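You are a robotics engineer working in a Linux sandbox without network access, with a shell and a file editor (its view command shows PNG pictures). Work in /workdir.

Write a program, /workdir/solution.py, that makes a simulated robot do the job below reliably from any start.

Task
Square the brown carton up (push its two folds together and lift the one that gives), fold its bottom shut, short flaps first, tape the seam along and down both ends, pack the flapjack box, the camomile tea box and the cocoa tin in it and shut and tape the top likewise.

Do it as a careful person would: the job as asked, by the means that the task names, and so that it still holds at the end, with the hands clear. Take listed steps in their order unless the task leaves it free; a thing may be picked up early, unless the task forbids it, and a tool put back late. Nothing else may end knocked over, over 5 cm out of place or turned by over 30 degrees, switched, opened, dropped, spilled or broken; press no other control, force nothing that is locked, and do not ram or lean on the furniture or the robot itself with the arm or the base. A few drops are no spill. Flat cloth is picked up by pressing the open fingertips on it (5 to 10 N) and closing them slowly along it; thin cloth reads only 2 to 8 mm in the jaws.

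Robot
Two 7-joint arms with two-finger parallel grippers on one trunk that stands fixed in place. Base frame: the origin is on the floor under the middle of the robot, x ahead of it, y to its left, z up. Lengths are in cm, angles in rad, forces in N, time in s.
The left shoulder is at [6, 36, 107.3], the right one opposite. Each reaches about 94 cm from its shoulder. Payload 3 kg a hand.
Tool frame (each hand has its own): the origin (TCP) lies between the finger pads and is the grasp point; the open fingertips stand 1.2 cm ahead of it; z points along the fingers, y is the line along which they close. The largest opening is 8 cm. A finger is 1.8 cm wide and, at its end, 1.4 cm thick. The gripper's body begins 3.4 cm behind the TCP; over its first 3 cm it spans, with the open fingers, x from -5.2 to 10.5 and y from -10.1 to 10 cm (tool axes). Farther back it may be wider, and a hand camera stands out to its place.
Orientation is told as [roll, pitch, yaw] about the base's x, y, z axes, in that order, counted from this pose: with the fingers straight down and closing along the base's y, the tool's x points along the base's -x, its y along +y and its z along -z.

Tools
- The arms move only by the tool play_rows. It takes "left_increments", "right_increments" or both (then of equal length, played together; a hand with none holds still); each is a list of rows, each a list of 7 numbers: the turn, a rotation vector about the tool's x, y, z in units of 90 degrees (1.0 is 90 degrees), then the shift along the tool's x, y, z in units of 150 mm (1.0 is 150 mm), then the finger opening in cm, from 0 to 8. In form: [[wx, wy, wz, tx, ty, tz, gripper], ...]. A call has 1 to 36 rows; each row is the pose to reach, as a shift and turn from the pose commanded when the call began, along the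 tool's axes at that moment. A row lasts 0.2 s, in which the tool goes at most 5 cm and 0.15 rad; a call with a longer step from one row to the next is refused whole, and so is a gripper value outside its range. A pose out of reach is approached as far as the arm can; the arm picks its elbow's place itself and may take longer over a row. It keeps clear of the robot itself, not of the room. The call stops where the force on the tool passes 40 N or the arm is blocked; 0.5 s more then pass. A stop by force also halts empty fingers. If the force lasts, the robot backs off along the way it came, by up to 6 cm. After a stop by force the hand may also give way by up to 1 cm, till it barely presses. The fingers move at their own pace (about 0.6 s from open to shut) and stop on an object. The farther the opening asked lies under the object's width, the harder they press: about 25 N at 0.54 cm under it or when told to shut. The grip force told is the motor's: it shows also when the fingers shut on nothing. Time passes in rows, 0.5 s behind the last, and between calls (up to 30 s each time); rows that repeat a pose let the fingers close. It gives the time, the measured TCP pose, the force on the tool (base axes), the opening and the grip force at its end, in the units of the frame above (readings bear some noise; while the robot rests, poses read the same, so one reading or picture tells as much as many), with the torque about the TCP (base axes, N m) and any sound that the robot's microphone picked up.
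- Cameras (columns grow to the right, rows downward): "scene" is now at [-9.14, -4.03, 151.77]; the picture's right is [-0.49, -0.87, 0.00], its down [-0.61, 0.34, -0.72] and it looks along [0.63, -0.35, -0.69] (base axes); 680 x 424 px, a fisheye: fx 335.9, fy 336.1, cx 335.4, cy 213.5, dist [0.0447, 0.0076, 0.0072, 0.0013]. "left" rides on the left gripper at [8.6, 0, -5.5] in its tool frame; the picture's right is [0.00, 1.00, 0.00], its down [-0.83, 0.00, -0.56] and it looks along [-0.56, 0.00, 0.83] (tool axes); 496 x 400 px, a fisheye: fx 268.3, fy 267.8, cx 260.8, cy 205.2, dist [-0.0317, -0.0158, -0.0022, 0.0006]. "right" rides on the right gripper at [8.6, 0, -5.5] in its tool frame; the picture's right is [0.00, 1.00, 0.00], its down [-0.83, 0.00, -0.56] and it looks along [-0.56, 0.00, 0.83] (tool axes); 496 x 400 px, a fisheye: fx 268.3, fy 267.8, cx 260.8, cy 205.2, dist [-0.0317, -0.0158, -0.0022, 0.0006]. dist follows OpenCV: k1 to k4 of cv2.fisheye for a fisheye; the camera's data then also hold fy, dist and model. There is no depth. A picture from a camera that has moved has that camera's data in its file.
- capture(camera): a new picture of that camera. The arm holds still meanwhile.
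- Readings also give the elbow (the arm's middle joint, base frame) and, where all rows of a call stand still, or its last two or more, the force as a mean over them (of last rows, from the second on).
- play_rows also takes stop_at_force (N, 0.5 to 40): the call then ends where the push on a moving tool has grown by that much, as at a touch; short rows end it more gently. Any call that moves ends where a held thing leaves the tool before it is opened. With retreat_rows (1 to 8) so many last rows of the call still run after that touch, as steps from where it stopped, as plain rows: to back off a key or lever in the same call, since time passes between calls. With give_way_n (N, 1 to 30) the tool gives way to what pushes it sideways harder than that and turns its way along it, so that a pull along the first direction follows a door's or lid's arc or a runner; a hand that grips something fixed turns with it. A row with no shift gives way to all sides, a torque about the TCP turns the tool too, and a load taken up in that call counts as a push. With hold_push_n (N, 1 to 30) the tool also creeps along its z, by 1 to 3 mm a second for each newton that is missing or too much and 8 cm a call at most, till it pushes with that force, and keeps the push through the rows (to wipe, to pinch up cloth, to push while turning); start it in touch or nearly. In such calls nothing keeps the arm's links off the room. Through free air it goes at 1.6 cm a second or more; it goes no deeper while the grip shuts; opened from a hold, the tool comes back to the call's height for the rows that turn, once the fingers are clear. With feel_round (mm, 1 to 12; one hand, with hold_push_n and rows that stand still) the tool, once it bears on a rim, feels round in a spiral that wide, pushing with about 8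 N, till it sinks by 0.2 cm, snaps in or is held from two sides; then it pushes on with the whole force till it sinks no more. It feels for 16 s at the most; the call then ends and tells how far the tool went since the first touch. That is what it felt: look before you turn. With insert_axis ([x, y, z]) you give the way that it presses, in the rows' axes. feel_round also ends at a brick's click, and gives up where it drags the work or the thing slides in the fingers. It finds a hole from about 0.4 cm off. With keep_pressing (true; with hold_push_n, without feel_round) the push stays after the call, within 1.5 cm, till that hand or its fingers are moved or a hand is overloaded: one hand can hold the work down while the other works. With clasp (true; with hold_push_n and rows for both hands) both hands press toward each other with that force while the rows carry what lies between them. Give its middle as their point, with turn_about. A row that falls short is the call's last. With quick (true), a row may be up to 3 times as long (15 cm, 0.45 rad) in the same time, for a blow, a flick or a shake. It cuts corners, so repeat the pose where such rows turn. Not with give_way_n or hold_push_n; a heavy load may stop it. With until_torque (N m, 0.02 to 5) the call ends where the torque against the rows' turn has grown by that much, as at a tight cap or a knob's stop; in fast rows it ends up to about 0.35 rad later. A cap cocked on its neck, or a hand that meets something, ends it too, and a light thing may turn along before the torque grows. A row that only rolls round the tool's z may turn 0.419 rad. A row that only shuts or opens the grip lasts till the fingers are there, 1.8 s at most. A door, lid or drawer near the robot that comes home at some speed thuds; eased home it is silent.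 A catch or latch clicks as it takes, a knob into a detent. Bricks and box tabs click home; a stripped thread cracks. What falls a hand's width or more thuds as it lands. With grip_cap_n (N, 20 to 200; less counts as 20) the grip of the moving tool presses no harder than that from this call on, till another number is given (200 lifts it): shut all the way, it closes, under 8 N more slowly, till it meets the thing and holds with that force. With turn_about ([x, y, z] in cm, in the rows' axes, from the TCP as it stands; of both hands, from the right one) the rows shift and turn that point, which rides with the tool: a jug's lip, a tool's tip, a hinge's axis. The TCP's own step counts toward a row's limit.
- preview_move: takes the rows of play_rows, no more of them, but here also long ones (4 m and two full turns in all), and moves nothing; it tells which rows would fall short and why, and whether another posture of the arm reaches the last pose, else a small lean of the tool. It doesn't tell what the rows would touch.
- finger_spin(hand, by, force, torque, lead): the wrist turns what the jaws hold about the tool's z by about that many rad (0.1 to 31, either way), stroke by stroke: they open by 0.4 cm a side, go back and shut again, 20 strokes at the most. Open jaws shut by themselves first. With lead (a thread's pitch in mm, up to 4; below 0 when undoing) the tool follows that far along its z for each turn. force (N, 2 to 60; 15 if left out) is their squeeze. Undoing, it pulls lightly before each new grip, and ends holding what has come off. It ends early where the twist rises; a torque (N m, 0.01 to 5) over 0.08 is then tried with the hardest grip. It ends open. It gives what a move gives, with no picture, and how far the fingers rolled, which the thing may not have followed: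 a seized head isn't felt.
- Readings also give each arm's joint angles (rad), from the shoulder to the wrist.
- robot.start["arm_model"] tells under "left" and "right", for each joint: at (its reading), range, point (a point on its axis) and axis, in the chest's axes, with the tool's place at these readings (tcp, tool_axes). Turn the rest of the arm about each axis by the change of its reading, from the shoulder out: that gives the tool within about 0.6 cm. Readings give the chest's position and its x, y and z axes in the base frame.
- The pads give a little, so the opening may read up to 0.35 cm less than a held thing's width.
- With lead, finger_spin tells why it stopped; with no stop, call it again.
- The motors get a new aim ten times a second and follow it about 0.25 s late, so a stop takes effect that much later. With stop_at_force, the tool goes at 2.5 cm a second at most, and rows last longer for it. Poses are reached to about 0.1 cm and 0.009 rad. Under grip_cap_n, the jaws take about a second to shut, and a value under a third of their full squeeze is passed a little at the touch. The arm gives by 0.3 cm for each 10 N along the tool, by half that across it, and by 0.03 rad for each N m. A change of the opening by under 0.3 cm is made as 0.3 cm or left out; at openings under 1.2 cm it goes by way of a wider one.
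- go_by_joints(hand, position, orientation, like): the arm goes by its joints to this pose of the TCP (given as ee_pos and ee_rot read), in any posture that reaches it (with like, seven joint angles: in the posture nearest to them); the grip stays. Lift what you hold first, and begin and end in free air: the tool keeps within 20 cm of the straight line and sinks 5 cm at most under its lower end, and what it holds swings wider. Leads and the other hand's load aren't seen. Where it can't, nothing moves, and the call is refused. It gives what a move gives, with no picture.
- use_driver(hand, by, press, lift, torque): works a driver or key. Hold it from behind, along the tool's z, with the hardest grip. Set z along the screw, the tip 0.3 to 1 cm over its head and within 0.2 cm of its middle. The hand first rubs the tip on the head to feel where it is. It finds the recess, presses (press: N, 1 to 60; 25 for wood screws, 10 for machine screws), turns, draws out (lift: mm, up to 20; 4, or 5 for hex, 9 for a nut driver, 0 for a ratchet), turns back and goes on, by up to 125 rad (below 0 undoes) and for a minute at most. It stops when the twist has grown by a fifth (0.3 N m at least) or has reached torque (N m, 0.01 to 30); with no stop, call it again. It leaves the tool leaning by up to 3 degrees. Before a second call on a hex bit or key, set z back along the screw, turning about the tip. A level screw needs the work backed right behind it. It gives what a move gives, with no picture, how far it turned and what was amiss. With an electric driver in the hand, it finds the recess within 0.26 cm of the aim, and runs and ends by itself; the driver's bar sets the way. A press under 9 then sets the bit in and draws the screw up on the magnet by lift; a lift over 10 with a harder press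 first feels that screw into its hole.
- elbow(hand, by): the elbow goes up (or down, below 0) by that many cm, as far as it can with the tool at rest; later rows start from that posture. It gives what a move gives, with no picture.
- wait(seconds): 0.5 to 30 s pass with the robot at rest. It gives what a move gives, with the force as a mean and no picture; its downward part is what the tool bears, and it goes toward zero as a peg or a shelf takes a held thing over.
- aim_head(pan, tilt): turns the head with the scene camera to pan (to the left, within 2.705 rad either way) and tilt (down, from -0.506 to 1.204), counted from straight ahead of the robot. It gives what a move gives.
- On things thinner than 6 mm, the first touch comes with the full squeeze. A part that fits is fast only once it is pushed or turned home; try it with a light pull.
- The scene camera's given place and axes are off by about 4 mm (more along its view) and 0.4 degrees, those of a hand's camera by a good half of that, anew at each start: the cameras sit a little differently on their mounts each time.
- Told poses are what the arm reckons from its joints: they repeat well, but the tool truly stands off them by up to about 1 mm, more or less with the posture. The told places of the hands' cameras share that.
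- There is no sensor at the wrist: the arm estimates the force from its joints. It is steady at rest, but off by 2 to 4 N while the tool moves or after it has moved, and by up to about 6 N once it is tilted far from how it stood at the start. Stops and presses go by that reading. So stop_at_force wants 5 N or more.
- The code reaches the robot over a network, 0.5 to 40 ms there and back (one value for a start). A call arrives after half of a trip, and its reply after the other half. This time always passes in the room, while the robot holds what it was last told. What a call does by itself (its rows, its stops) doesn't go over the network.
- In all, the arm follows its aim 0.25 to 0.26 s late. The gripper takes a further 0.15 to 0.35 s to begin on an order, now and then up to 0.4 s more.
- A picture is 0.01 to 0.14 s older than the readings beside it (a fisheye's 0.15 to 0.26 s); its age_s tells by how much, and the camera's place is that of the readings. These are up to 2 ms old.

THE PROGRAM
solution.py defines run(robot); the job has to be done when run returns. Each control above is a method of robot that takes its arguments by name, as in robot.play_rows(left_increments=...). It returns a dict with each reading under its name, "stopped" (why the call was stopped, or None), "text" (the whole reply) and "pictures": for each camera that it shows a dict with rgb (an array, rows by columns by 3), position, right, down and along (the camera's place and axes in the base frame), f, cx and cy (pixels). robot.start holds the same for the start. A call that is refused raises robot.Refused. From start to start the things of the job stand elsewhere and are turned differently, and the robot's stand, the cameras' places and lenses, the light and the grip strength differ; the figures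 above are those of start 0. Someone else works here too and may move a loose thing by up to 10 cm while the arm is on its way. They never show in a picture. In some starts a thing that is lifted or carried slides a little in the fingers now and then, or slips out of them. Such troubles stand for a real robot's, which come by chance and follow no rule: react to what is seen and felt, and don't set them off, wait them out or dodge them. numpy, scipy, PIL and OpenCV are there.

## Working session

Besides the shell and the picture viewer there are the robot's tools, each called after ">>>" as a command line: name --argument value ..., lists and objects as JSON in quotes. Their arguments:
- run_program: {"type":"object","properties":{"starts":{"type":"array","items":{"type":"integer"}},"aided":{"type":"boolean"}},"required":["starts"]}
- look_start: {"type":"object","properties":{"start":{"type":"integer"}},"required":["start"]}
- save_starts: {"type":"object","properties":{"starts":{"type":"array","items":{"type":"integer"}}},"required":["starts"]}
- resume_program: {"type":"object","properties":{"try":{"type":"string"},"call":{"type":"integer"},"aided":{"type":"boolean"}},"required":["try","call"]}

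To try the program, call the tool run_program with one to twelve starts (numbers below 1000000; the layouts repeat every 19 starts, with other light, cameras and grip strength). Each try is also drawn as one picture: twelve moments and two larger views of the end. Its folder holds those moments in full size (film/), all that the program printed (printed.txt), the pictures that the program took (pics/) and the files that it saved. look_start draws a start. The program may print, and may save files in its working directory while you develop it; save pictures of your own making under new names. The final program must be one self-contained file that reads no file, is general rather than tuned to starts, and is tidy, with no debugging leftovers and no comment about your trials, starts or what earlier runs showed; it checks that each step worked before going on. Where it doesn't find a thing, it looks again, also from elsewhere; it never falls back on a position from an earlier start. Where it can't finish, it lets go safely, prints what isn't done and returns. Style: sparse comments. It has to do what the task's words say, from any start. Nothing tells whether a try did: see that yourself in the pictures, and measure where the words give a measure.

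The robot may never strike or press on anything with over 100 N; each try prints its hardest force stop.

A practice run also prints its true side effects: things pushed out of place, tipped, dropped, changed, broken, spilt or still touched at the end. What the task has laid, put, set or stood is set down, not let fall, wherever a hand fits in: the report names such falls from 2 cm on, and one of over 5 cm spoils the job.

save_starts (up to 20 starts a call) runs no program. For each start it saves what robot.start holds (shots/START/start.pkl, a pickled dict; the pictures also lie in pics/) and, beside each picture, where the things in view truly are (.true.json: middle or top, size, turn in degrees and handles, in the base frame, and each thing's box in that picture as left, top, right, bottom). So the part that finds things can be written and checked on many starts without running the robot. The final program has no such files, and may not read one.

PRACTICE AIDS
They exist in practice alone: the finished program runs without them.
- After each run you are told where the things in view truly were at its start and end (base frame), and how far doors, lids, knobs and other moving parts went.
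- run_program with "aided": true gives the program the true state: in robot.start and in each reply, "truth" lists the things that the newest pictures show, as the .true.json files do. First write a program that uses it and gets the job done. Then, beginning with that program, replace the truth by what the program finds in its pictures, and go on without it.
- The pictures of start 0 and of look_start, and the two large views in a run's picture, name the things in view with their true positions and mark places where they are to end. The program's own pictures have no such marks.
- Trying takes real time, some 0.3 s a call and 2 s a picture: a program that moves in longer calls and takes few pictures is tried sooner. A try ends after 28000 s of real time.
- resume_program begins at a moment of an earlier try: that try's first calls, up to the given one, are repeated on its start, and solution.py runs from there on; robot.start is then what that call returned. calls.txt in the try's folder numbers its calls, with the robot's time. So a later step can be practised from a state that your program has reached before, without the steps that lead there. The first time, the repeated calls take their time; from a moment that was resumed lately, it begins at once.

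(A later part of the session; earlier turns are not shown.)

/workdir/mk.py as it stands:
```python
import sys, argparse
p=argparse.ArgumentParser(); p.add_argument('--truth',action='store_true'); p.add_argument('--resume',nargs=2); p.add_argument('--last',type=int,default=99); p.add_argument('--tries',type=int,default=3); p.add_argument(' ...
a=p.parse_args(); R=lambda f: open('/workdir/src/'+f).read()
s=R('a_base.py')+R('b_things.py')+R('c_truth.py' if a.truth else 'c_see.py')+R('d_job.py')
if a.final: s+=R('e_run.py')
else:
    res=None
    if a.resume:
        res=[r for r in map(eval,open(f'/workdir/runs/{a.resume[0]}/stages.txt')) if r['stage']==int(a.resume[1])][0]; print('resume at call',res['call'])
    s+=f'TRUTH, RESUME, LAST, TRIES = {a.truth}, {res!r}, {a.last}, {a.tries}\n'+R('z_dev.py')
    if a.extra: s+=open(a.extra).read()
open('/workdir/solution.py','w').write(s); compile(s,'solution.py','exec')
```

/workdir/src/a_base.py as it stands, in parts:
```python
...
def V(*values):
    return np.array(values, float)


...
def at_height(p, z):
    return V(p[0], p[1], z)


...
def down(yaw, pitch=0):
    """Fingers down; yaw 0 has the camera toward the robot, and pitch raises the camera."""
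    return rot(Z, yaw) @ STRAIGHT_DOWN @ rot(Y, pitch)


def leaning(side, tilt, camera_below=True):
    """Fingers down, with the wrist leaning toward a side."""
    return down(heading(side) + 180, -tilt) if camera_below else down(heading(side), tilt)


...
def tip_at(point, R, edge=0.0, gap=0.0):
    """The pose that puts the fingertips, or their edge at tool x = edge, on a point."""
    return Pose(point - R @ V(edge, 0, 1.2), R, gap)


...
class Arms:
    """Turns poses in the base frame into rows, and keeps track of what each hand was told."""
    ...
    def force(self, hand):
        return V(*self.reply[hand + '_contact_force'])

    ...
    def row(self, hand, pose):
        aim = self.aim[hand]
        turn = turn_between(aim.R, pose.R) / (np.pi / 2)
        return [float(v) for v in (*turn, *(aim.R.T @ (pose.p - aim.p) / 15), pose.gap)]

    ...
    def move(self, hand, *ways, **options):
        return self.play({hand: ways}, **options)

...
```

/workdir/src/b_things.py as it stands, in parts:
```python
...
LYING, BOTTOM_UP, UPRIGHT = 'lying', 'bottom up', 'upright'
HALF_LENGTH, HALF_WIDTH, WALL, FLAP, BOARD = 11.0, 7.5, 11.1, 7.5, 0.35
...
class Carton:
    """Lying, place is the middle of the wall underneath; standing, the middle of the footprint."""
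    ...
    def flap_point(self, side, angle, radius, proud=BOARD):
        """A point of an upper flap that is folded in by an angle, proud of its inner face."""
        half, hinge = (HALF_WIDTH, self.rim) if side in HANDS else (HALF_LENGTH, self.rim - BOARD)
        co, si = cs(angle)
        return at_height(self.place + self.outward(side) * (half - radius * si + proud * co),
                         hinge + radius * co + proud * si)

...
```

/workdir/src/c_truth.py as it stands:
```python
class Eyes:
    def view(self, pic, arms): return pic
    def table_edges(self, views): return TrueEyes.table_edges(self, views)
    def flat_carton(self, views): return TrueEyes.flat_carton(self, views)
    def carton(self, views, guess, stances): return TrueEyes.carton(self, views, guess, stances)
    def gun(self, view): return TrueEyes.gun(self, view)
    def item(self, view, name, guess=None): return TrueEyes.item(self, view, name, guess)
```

>>> resume_program --try "051_start0" --call 101 --aided true

```text
start 0: the program ran to its end; ended at 230 s after 28 calls; force stops 0; side effects: none; picture: runs/052_start0/film.png
truly, at the start (base frame, cm): brown carton middle [73.9, -19.0, 74.2], turned -99.0 degrees; flapjack box middle [78.9, 4.9, 76.1], turned 88.0 degrees; brown carton inside top [69.0, -18.3, 81.8], turned -99.0 degrees; camomile tea box middle [89.8, 18.7, 76.4], turned 162.0 degrees; cocoa tin middle [64.2, 3.4, 76.8], turned -133.0 degrees; brown carton back bottom flap middle [62.4, -32.4, 75.1], turned to 0.0 degrees (shut 90.0, open 0.0); brown carton front bottom flap middle [64.6, -17.6, 74.2], turned to 0.0 degrees (shut 90.0, open 0.0); brown carton left bottom flap middle [65.5, -14.2, 74.8], turned to 0.0 degrees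 (shut 90.0, open 0.0); brown carton back wall middle [71.6, -33.8, 75.1], turned to 178.0 degrees (shut 90.0, open 0.0); brown carton left wall middle [74.4, -15.5, 74.8], turned to 2.0 degrees (shut 90.0, open 0.0)
truly, at the end (base frame, cm): brown carton middle [59.8, -7.1, 87.1], turned -41.0 degrees; flapjack box middle [68.8, 33.0, 76.1], turned 90.0 degrees; brown carton inside top [64.8, -1.3, 92.1], turned -41.0 degrees; camomile tea box middle [78.2, 33.0, 76.4], turned 90.0 degrees; cocoa tin middle [59.2, 33.0, 76.8], turned -162.0 degrees; brown carton back bottom flap middle [70.3, 4.2, 96.5], turned to -0.8 degrees (shut 90.0, open 0.0); brown carton left bottom flap middle [59.4, 3.3, 92.5], turned to 87.4 degrees (shut 90.0, open 0.0); brown carton right bottom flap middle [71.1, -6.6, 94.3], turned to 58.0 degrees (shut 90.0, open 0.0); brown carton front bottom flap middle [60.1, -6.6, 96.5], turned to 8.1 degrees (shut 90.0, open 0.0); brown carton back wall middle [70.3, 4.1, 87.1], turned to 92.5 degrees (shut 90.0, open 0.0); brown carton left wall middle [56.6, 5.9, 87.1], turned to 87.5 degrees (shut 90.0, open 0.0); brown carton right wall middle [73.5, -8.8, 87.1], turned to 87.5 degrees (shut 90.0, open 0.0); brown carton back top flap middle [70.2, 4.0, 77.8], turned to 1.7 degrees (shut 90.0, open 0.0); brown carton left top flap middle [56.6, 5.9, 78.2], turned to 0.0 degrees (shut 90.0, open 0.0); brown carton front top flap middle [59.7, -7.1, 77.8], turned to -0.1 degrees (shut 90.0, open 0.0); brown carton right top flap middle [73.5, -8.8, 78.2], turned to -0.0 degrees (shut 90.0, open 0.0)
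truly, parts that move: brown carton back bottom flap turns from 90 (shut) to 0 (open) degrees: 0 at the start, -3.3 to 0 on the way, -0.8 at the end; brown carton front bottom flap turns from 90 (shut) to 0 (open) degrees: 0 at the start, -1.7 to 24.4 on the way, 8.1 at the end; brown carton left bottom flap turns from 90 (shut) to 0 (open) degrees: 0 at the start, 0 to 110.4 on the way, 87.4 at the end; brown carton back wall turns from 90 (shut) to 0 (open) degrees: 178 at the start, 88.5 to 178 on the way, 92.5 at the end; brown carton left wall turns from 90 (shut) to 0 (open) degrees: 2 at the start, 2 to 91.5 on the way, 87.5 at the end; brown carton back top flap turns from 90 (shut) to 0 (open) degrees: 0 at the start, 0 to 2.5 on the way, 1.7 at the end; brown carton front top flap turns from 90 (shut) to 0 (open) degrees: 0 at the start, -0.3 to 1.4 on the way, -0.1 at the end; brown carton left top flap turns from 90 (shut) to 0 (open) degrees: 0 at the start, 0 to 0 on the way, 0 at the end
== 4 shut and tape the bottom 101
  104 carton bottom up (63.9,-2.2) -33.0 sk84 r-0 l-3 n0 f53 
  111 carton bottom up (64.1,-1.8) -35.0 sk87 r-0 l-1 n0 f94 
  120 carton bottom up (64.2,-1.3) -37.0 sk87 r-1 l-1 n72 f54 
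  SHORT 126 ['right hand out of rean: row 11 (row 11: the arm would meet the other arm; short by 0.6 cm and 0.0 rad)']
  at 126 ['<lambda>:1028', 'seal:899', 'fold_long_flaps:765', 'press_edge:757'] [-0.3 -0.2  4.8] [-1.1  0.3 12.4] 7.98 0.0
Trouble: the right hand fell short
FAILED shut and tape the bottom
```

```bash
cd /workdir && cat > /tmp/x.py <<'E'
def run(robot):
    A=Arms(robot); box=Carton(BOTTOM_UP,V(64.2,-1.3,74),-37); s,t=box.along,box.across
    print(A.reply['left_joint angles'],A.reply['right_joint angles'],A.reply['left_elbow'],A.reply['right_elbow'])
    for low in (1.9,2.6):
        A.move('left',tip_at(at_height(box.place + t * 3.2, box.rim - low), down(box.yaw - 90), gap=8.0),step=.4); print(low,A.force('left'))
        for lean in (25,33):
            for ss in (-4,0,4.5,7.5):
                ways=[tip_at(box.flap_point('right', a, FLAP) + s * ss - Z * .4, leaning(-t, lean)) for a in np.arange(0,61,5)]
                r=robot.preview_move(right_increments=[A.row('right',w) for w in ways])
                print(lean,ss,r['text'][:170].replace('\n',' '))
E
python mk.py --truth --extra /tmp/x.py
```

```text
(no output)
```

>>> resume_program --try "052_start0" --call 124

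```text
start 0: the program ran to its end; ended at 223 s after 18 calls; force stops 0; side effects: welcome carton left bottom is still touched; welcome carton back bottom is still touched; welcome carton right bottom is still touched; picture: runs/053_start0/film.png
truly, at the start (base frame, cm): brown carton middle [73.9, -19.0, 74.2], turned -99.0 degrees; flapjack box middle [78.9, 4.9, 76.1], turned 88.0 degrees; brown carton inside top [69.0, -18.3, 81.8], turned -99.0 degrees; camomile tea box middle [89.8, 18.7, 76.4], turned 162.0 degrees; cocoa tin middle [64.2, 3.4, 76.8], turned -133.0 degrees; brown carton back bottom flap middle [62.4, -32.4, 75.1], turned to 0.0 degrees (shut 90.0, open 0.0); brown carton front bottom flap middle [64.6, -17.6, 74.2], turned to 0.0 degrees (shut 90.0, open 0.0); brown carton left bottom flap middle [65.5, -14.2, 74.8], turned to 0.0 degrees (shut 90.0, open 0.0); brown carton back wall middle [71.6, -33.8, 75.1], turned to 178.0 degrees (shut 90.0, open 0.0); brown carton left wall middle [74.4, -15.5, 74.8], turned to 2.0 degrees (shut 90.0, open 0.0)
truly, at the end (base frame, cm): brown carton middle [60.3, -7.8, 87.1], turned -39.0 degrees; flapjack box middle [68.8, 33.0, 76.1], turned 90.0 degrees; brown carton inside top [65.1, -1.9, 92.1], turned -39.0 degrees; camomile tea box middle [78.2, 33.0, 76.4], turned 90.0 degrees; cocoa tin middle [59.2, 33.0, 76.8], turned -162.0 degrees; brown carton back bottom flap middle [70.5, 3.7, 96.5], turned to -0.8 degrees (shut 90.0, open 0.0); brown carton back wall middle [70.4, 3.7, 87.1], turned to 92.6 degrees (shut 90.0, open 0.0); brown carton front bottom flap middle [60.2, -7.9, 96.5], turned to -1.4 degrees (shut 90.0, open 0.0); brown carton left bottom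 flap middle [59.3, 2.6, 90.8], turned to 113.3 degrees (shut 90.0, open 0.0); brown carton right bottom flap middle [71.3, -6.7, 91.4], turned to 103.3 degrees (shut 90.0, open 0.0); brown carton left wall middle [56.7, 5.0, 87.1], turned to 87.4 degrees (shut 90.0, open 0.0); brown carton right wall middle [74.0, -9.1, 87.1], turned to 87.4 degrees (shut 90.0, open 0.0); brown carton back top flap middle [70.4, 3.6, 77.8], turned to 1.0 degrees (shut 90.0, open 0.0); brown carton left top flap middle [56.7, 5.0, 78.1], turned to 0.0 degrees (shut 90.0, open 0.0); brown carton front top flap middle [60.3, -7.8, 77.8], turned to 0.7 degrees (shut 90.0, open 0.0); brown carton right top flap middle [74.0, -9.1, 78.1], turned to -0.0 degrees (shut 90.0, open 0.0)
truly, parts that move: brown carton back bottom flap turns from 90 (shut) to 0 (open) degrees: 0 at the start, -3.3 to 0 on the way, -0.8 at the end; brown carton front bottom flap turns from 90 (shut) to 0 (open) degrees: 0 at the start, -1.7 to 0 on the way, -1.4 at the end; brown carton left bottom flap turns from 90 (shut) to 0 (open) degrees: 0 at the start, 0 to 113.3 on the way, 113.3 at the end; brown carton back wall turns from 90 (shut) to 0 (open) degrees: 178 at the start, 92.6 to 178 on the way, 92.6 at the end; brown carton left wall turns from 90 (shut) to 0 (open) degrees: 2 at the start, 2 to 87.4 on the way, 87.4 at the end; brown carton right bottom flap turns from 90 (shut) to 0 (open) degrees: 52.6 at the start, 52.6 to 107.3 on the way, 103.3 at the end; brown carton right wall turns from 90 (shut) to 0 (open) degrees: 84.5 at the start, 84.5 to 87.4 on the way, 87.4 at the end; brown carton right top flap turns from 90 (shut) to 0 (open) degrees: -0 at the start, -0 to -0 on the way, -0 at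 the end
[0.351, 0.616, 0.209, 1.585, -0.147, 0.96, -1.613] [-0.072, 0.138, 0.478, 2.166, 0.337, 0.489, -0.799] [28.69, 25.87, 128.4] [17.89, -33.0, 137.59]
1.9 [-0.9 -1.   8. ]
25 -4 right hand would fall short: row 1, 2, 3, 4, 5, 6, 7, 8, 9, 10, 11, 12, 13 (row 1: the arm would meet the other arm; short by 2.4 cm and 0.0 rad; no clear posture reaches
25 0 right hand would fall short: row 3, 4, 5, 6, 7, 8, 9, 10, 11, 12, 13 (row 3: the arm would meet the other arm; short by 0.8 cm and 0.0 rad; no clear posture reaches the l
25 4.5 right hand would fall short: row 6, 7, 8, 9, 10, 11, 12, 13 (row 6: the arm would meet the other arm; short by 0.5 cm and 0.0 rad; no clear posture reaches the last pose 
25 7.5 every row is in reach
33 -4 right hand would fall short: row 1, 2, 3, 4, 5, 6, 7, 8, 9, 10, 11, 12, 13 (row 1: the arm would meet the other arm; short by 1.4 cm and 0.017 rad; no clear posture reach
33 0 right hand would fall short: row 5, 6, 7, 8, 9, 10, 11, 12, 13 (row 5: the arm would meet the other arm; short by 0.3 cm and 0.0 rad; no clear posture reaches the last po
33 4.5 every row is in reach
33 7.5 every row is in reach
2.6 [-2.7  0.4 17.4]
25 -4 right hand would fall short: row 1, 2, 3, 4, 5, 6, 7, 8, 9, 10, 11, 12, 13 (row 1: the arm would meet the other arm; short by 7.4 cm and 0.0 rad; no clear posture reaches
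25 0 right hand would fall short: row 1, 2, 3, 4, 5, 6, 7, 8, 9, 10, 11, 12, 13 (row 1: the arm would meet the other arm; short by 3.5 cm and 0.0 rad; no clear posture reaches
25 4.5 right hand would fall short: row 5, 6, 7, 8, 9, 10, 11, 12, 13 (row 5: the arm would meet the other arm; short by 0.6 cm and 0.0 rad; no clear posture reaches the last po
25 7.5 every row is in reach
33 -4 right hand would fall short: row 1, 2, 3, 4, 5, 6, 7, 8, 9, 10, 11, 12, 13 (row 1: the arm would meet the other arm; short by 1.8 cm and 0.035 rad; no clear posture reach
33 0 right hand would fall short: row 5, 6, 7, 8, 9, 10, 11, 12, 13 (row 5: the arm would meet the other arm; short by 0.8 cm and 0.0 rad; no clear posture reaches the last po
33 4.5 every row is in reach
33 7.5 every row is in reach
```

```bash
cd /workdir && ls && wc -l src/*.py mk.py
```

```text
dev
mk.py
pics
runs
shots
solution.py
src
start0
  245 src/a_base.py
   78 src/b_things.py
    9 src/c_truth.py
  702 src/d_job.py
  134 src/z_dev.py
   12 mk.py
 1180 total
```

```bash
cd /workdir && cat src/a_base.py src/b_things.py
```

```text
"""Square up a flat carton, seal its bottom, pack three things and seal its top."""
from dataclasses import dataclass, field, replace

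import cv2
import numpy as np
from scipy.optimize import minimize
from scipy.spatial.transform import Rotation

# Lengths are in cm and angles in degrees.
X, Y, Z = np.eye(3)
HANDS = ('left', 'right')
TABLE = 74.0
STRAIGHT_DOWN = np.diag([-1.0, 1.0, -1.0])
SHOULDER = {'left': np.array([6, 36, 107.3]), 'right': np.array([6, -36, 107.3])}
MIDDLE_YAW = {'left': -55, 'right': 45}


class Trouble(Exception):
    """A step did not go as planned."""


def require(condition, complaint):
    if not condition:
        raise Trouble(complaint)


def V(*values):
    return np.array(values, float)


def unit(v):
    return v / np.linalg.norm(v)


def cs(angle):
    return np.cos(np.radians(angle)), np.sin(np.radians(angle))


def toward(angle):
    return V(*cs(angle), 0)


def heading(v):
    return np.degrees(np.arctan2(v[1], v[0]))


def wrap(angle, middle=0, period=360):
    return (angle - middle + period / 2) % period + middle - period / 2


def at_height(p, z):
    return V(p[0], p[1], z)


def apart(p, q):
    return np.hypot(p[0] - q[0], p[1] - q[1])


def rot(axis, angle):
    return Rotation.from_rotvec(unit(axis) * np.radians(angle)).as_matrix()


def turn_between(Ra, Rb):
    return Rotation.from_matrix(Ra.T @ Rb).as_rotvec()


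def blend(Ra, Rb, share):
    return Ra @ Rotation.from_rotvec(turn_between(Ra, Rb) * share).as_matrix()


def frame(z, x):
    z = unit(z)
    x = unit(x - z * (x @ z))
    return np.column_stack([x, np.cross(z, x), z])


def down(yaw, pitch=0):
    """Fingers down; yaw 0 has the camera toward the robot, and pitch raises the camera."""
    return rot(Z, yaw) @ STRAIGHT_DOWN @ rot(Y, pitch)


def leaning(side, tilt, camera_below=True):
    """Fingers down, with the wrist leaning toward a side."""
    return down(heading(side) + 180, -tilt) if camera_below else down(heading(side), tilt)


def yaw_of(R):
    q = Rotation.from_matrix(R @ STRAIGHT_DOWN).as_quat()
    return 2 * np.degrees(np.arctan2(q[2], q[3]))


@dataclass
class Pose:
    p: np.ndarray
    R: np.ndarray
    gap: float = None

    def __add__(self, shift):
        return Pose(self.p + shift, self.R, self.gap)

    def __sub__(self, shift):
        return self + -shift

    def at(self, z):
        return Pose(at_height(self.p, z), self.R, self.gap)

    def opened(self, gap):
        return Pose(self.p, self.R, gap)


def tip_at(point, R, edge=0.0, gap=0.0):
    """The pose that puts the fingertips, or their edge at tool x = edge, on a point."""
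    return Pose(point - R @ V(edge, 0, 1.2), R, gap)


def spare_reach(hand, pose):
    wrist = pose.p - 21 * pose.R[:, 2] - SHOULDER[hand]
    along = wrist @ pose.R[:, 2]
    return 71 - np.hypot(along, np.linalg.norm(wrist - along * pose.R[:, 2]) - 8.8)


class Arms:
    """Turns poses in the base frame into rows, and keeps track of what each hand was told."""

    def __init__(self, robot):
        self.robot, self.reply = robot, robot.start
        self.aim = {h: self.measured(h).opened(8.0) for h in HANDS}
        self.held = dict.fromkeys(HANDS, 0.0)

    def measured(self, hand):
        R = Rotation.from_euler('xyz', self.reply[hand + '_ee_rot']).as_matrix()
        return Pose(V(*self.reply[hand + '_ee_pos']), R @ STRAIGHT_DOWN)

    def force(self, hand):
        return V(*self.reply[hand + '_contact_force'])

    def width(self, hand):
        return self.reply[hand + '_width']

    def heard(self, sound):
        return any(sound in line for line in self.reply['text'].split('\n') if 'heard' in line)

    def sync(self, *hands):
        for h in hands:
            self.aim[h] = self.measured(h).opened(self.aim[h].gap)

    def row(self, hand, pose):
        aim = self.aim[hand]
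        turn = turn_between(aim.R, pose.R) / (np.pi / 2)
        return [float(v) for v in (*turn, *(aim.R.T @ (pose.p - aim.p) / 15), pose.gap)]

    def path(self, hand, ways, step, turn):
        last, poses = self.aim[hand], []
        for way in ways:
            gap = last.gap if way.gap is None else way.gap
            count = int(np.ceil(max(0.1, np.linalg.norm(way.p - last.p) / step,
                                    np.linalg.norm(turn_between(last.R, way.R)) / turn)))
            poses += [Pose(last.p + (way.p - last.p) * k / count, blend(last.R, way.R, k / count), gap)
                      for k in range(1, count + 1)]
            last = poses[-1]
        return poses

    def play(self, ways, step=4.0, turn=0.14, **options):
        paths = {h: self.path(h, w, step, turn) for h, w in ways.items()}
        count = max(map(len, paths.values()))
        paths = {h: p + p[-1:] * (count - len(p)) for h, p in paths.items()}
        for first in range(0, count, 36):
            part = {h: p[first:first + 36] for h, p in paths.items()}
            self.reply = self.robot.play_rows(
                **{h + '_increments': [self.row(h, pose) for pose in p] for h, p in part.items()}, **options)
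            self.aim.update({h: p[-1] for h, p in part.items()})
            stopped = self.reply['stopped']
            if stopped:
                self.sync(*HANDS)
            self.check_holds()
            if stopped:
                require('as much as was asked' in stopped, stopped)
                return True
            for h in part:
                if h + ' hand out of reach' in self.reply['text']:
                    self.sync(h)
                    goal, got = part[h][-1], self.aim[h]
                    require(np.linalg.norm(goal.p - got.p) < 1.5 and
                            np.linalg.norm(turn_between(goal.R, got.R)) < 0.15, f'the {h} hand fell short')
        return False

    def check_holds(self):
        for h in HANDS:
            if self.held[h] and self.width(h) < self.held[h] * 0.4:
                self.held[h] = 0.0
                self.sync(h)
                raise Trouble(f'a thing slipped out of the {h} hand')

    def move(self, hand, *ways, **options):
        return self.play({hand: ways}, **options)

    def both(self, left, right, **options):
        return self.play({'left': left, 'right': right}, **options)

    def touch(self, hand, pose, force=5, step=0.2):
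        return self.move(hand, pose, step=step, stop_at_force=force)

    def unwound(self, hand, ways):
        """Adds poses so that the wrist turns the way round that its joint allows."""
        last, poses = self.aim[hand], []
        for way in ways:
            a, b = (wrap(yaw_of(R), MIDDLE_YAW[hand]) for R in (last.R, way.R))
            for share in (1 / 3, 2 / 3) if abs(a - b) > 90 else ():
                tilt = blend(rot(Z, -a) @ last.R, rot(Z, -b) @ way.R, share)
                poses.append(Pose(last.p + (way.p - last.p) * share, rot(Z, a + (b - a) * share) @ tilt, way.gap))
            poses.append(way)
            last = way
        return poses

    def travel(self, step=4.0, **ways):
        """Goes through free air."""
        self.play({h: self.unwound(h, w) for h, w in ways.items()}, step=step)
        self.sync(*ways)

    def repose(self, hand, pose, joints):
        """Goes by the joints to a pose, in the posture nearest to the given one."""
        R = pose.R @ STRAIGHT_DOWN
        yaw = np.arctan2(R[1, 0], R[0, 0])
        R = rot(Z, -np.degrees(yaw)) @ R
        angles = np.arctan2(-R[1, 2], R[1, 1]), np.arctan2(-R[2, 0], R[0, 0]), yaw
        self.reply = self.robot.go_by_joints(hand=hand, position=pose.p.tolist(),
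                                             orientation=[float(a) for a in angles], like=list(joints))
        self.sync(hand)

    def off_posture(self, hand, joints):
        return np.abs(V(*self.reply[hand + '_joint angles']) - joints).max()

    def grip(self, hand, width, slack):
        self.move(hand, self.aim[hand].opened(0.0))
        require(abs(self.width(hand) - width) < slack, f'the {hand} hand missed its hold')
        self.held[hand] = self.width(hand)

    def release(self, hand, gap=8.0):
        self.held[hand] = 0.0
        self.move(hand, self.aim[hand].opened(min(gap, 8.0)))

    def picture(self, camera):
        return self.robot.capture(camera=camera)['pictures'][camera]


TIN, FLAPJACK, TEA = 'cocoa tin', 'flapjack box', 'camomile tea box'
SIZES = {TIN: (5.4, 5.4, 5.6), FLAPJACK: (13.0, 4.6, 4.2), TEA: (11.0, 5.2, 4.8)}
LYING, BOTTOM_UP, UPRIGHT = 'lying', 'bottom up', 'upright'
HALF_LENGTH, HALF_WIDTH, WALL, FLAP, BOARD = 11.0, 7.5, 11.1, 7.5, 0.35


@dataclass
class Block:
    """A thing's middle on the table, the heading of its length, and its length, width and height."""
    place: np.ndarray
    yaw: float
    size: tuple
    name: str = ''

    @property
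    def round(self):
        return self.name == TIN and self.size == SIZES[TIN]

    def distance(self, points):
        """How far points are from the thing, or from the room under it."""
        local = np.abs((points - self.place) @ rot(Z, self.yaw))
        if self.round:
            outside = np.hypot(local[..., 0], local[..., 1]) - self.size[0] / 2
        else:
            outside = np.maximum(local[..., 0] - self.size[0] / 2, local[..., 1] - self.size[1] / 2)
        return np.maximum(outside, points[..., 2] - TABLE - self.size[2])


@dataclass
class Carton:
    """Lying, place is the middle of the wall underneath; standing, the middle of the footprint."""
    stance: str
    place: np.ndarray
    yaw: float
    skew: float = 87.0
    flaps: dict = field(default_factory=dict)

    @property
    def along(self):
        return toward(self.yaw)

    @property
    def across(self):
        return toward(self.yaw + 90)

    @property
    def rim(self):
        """The height of the upper long flaps' hinges; the short flaps' lie one board lower."""
        return TABLE + WALL + (FLAP + 0.05 if self.stance == BOTTOM_UP else 0.2)

    def outward(self, side):
        return {'far': self.along, 'near': -self.along, 'left': self.across, 'right': -self.across}[side]

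    def flap_point(self, side, angle, radius, proud=BOARD):
        """A point of an upper flap that is folded in by an angle, proud of its inner face."""
        half, hinge = (HALF_WIDTH, self.rim) if side in HANDS else (HALF_LENGTH, self.rim - BOARD)
        co, si = cs(angle)
        return at_height(self.place + self.outward(side) * (half - radius * si + proud * co),
                         hinge + radius * co + proud * si)

    def blocks(self):
        height = self.rim - TABLE
        return [Block(self.place, self.yaw, (23.5, 16.5, height + FLAP)),
                Block(self.place, self.yaw, (22.5, 30, height + 4.5))]


@dataclass
class Gun:
    """Place is the spot on the handle just behind the roll; yaw points to the nose."""
    place: np.ndarray
    yaw: float
    overturned: bool = False

    def point(self, ahead, left=0.0, height=0.0):
        side = -left if self.overturned else left
        return self.place + toward(self.yaw) * ahead + toward(self.yaw + 90) * side + Z * height
```

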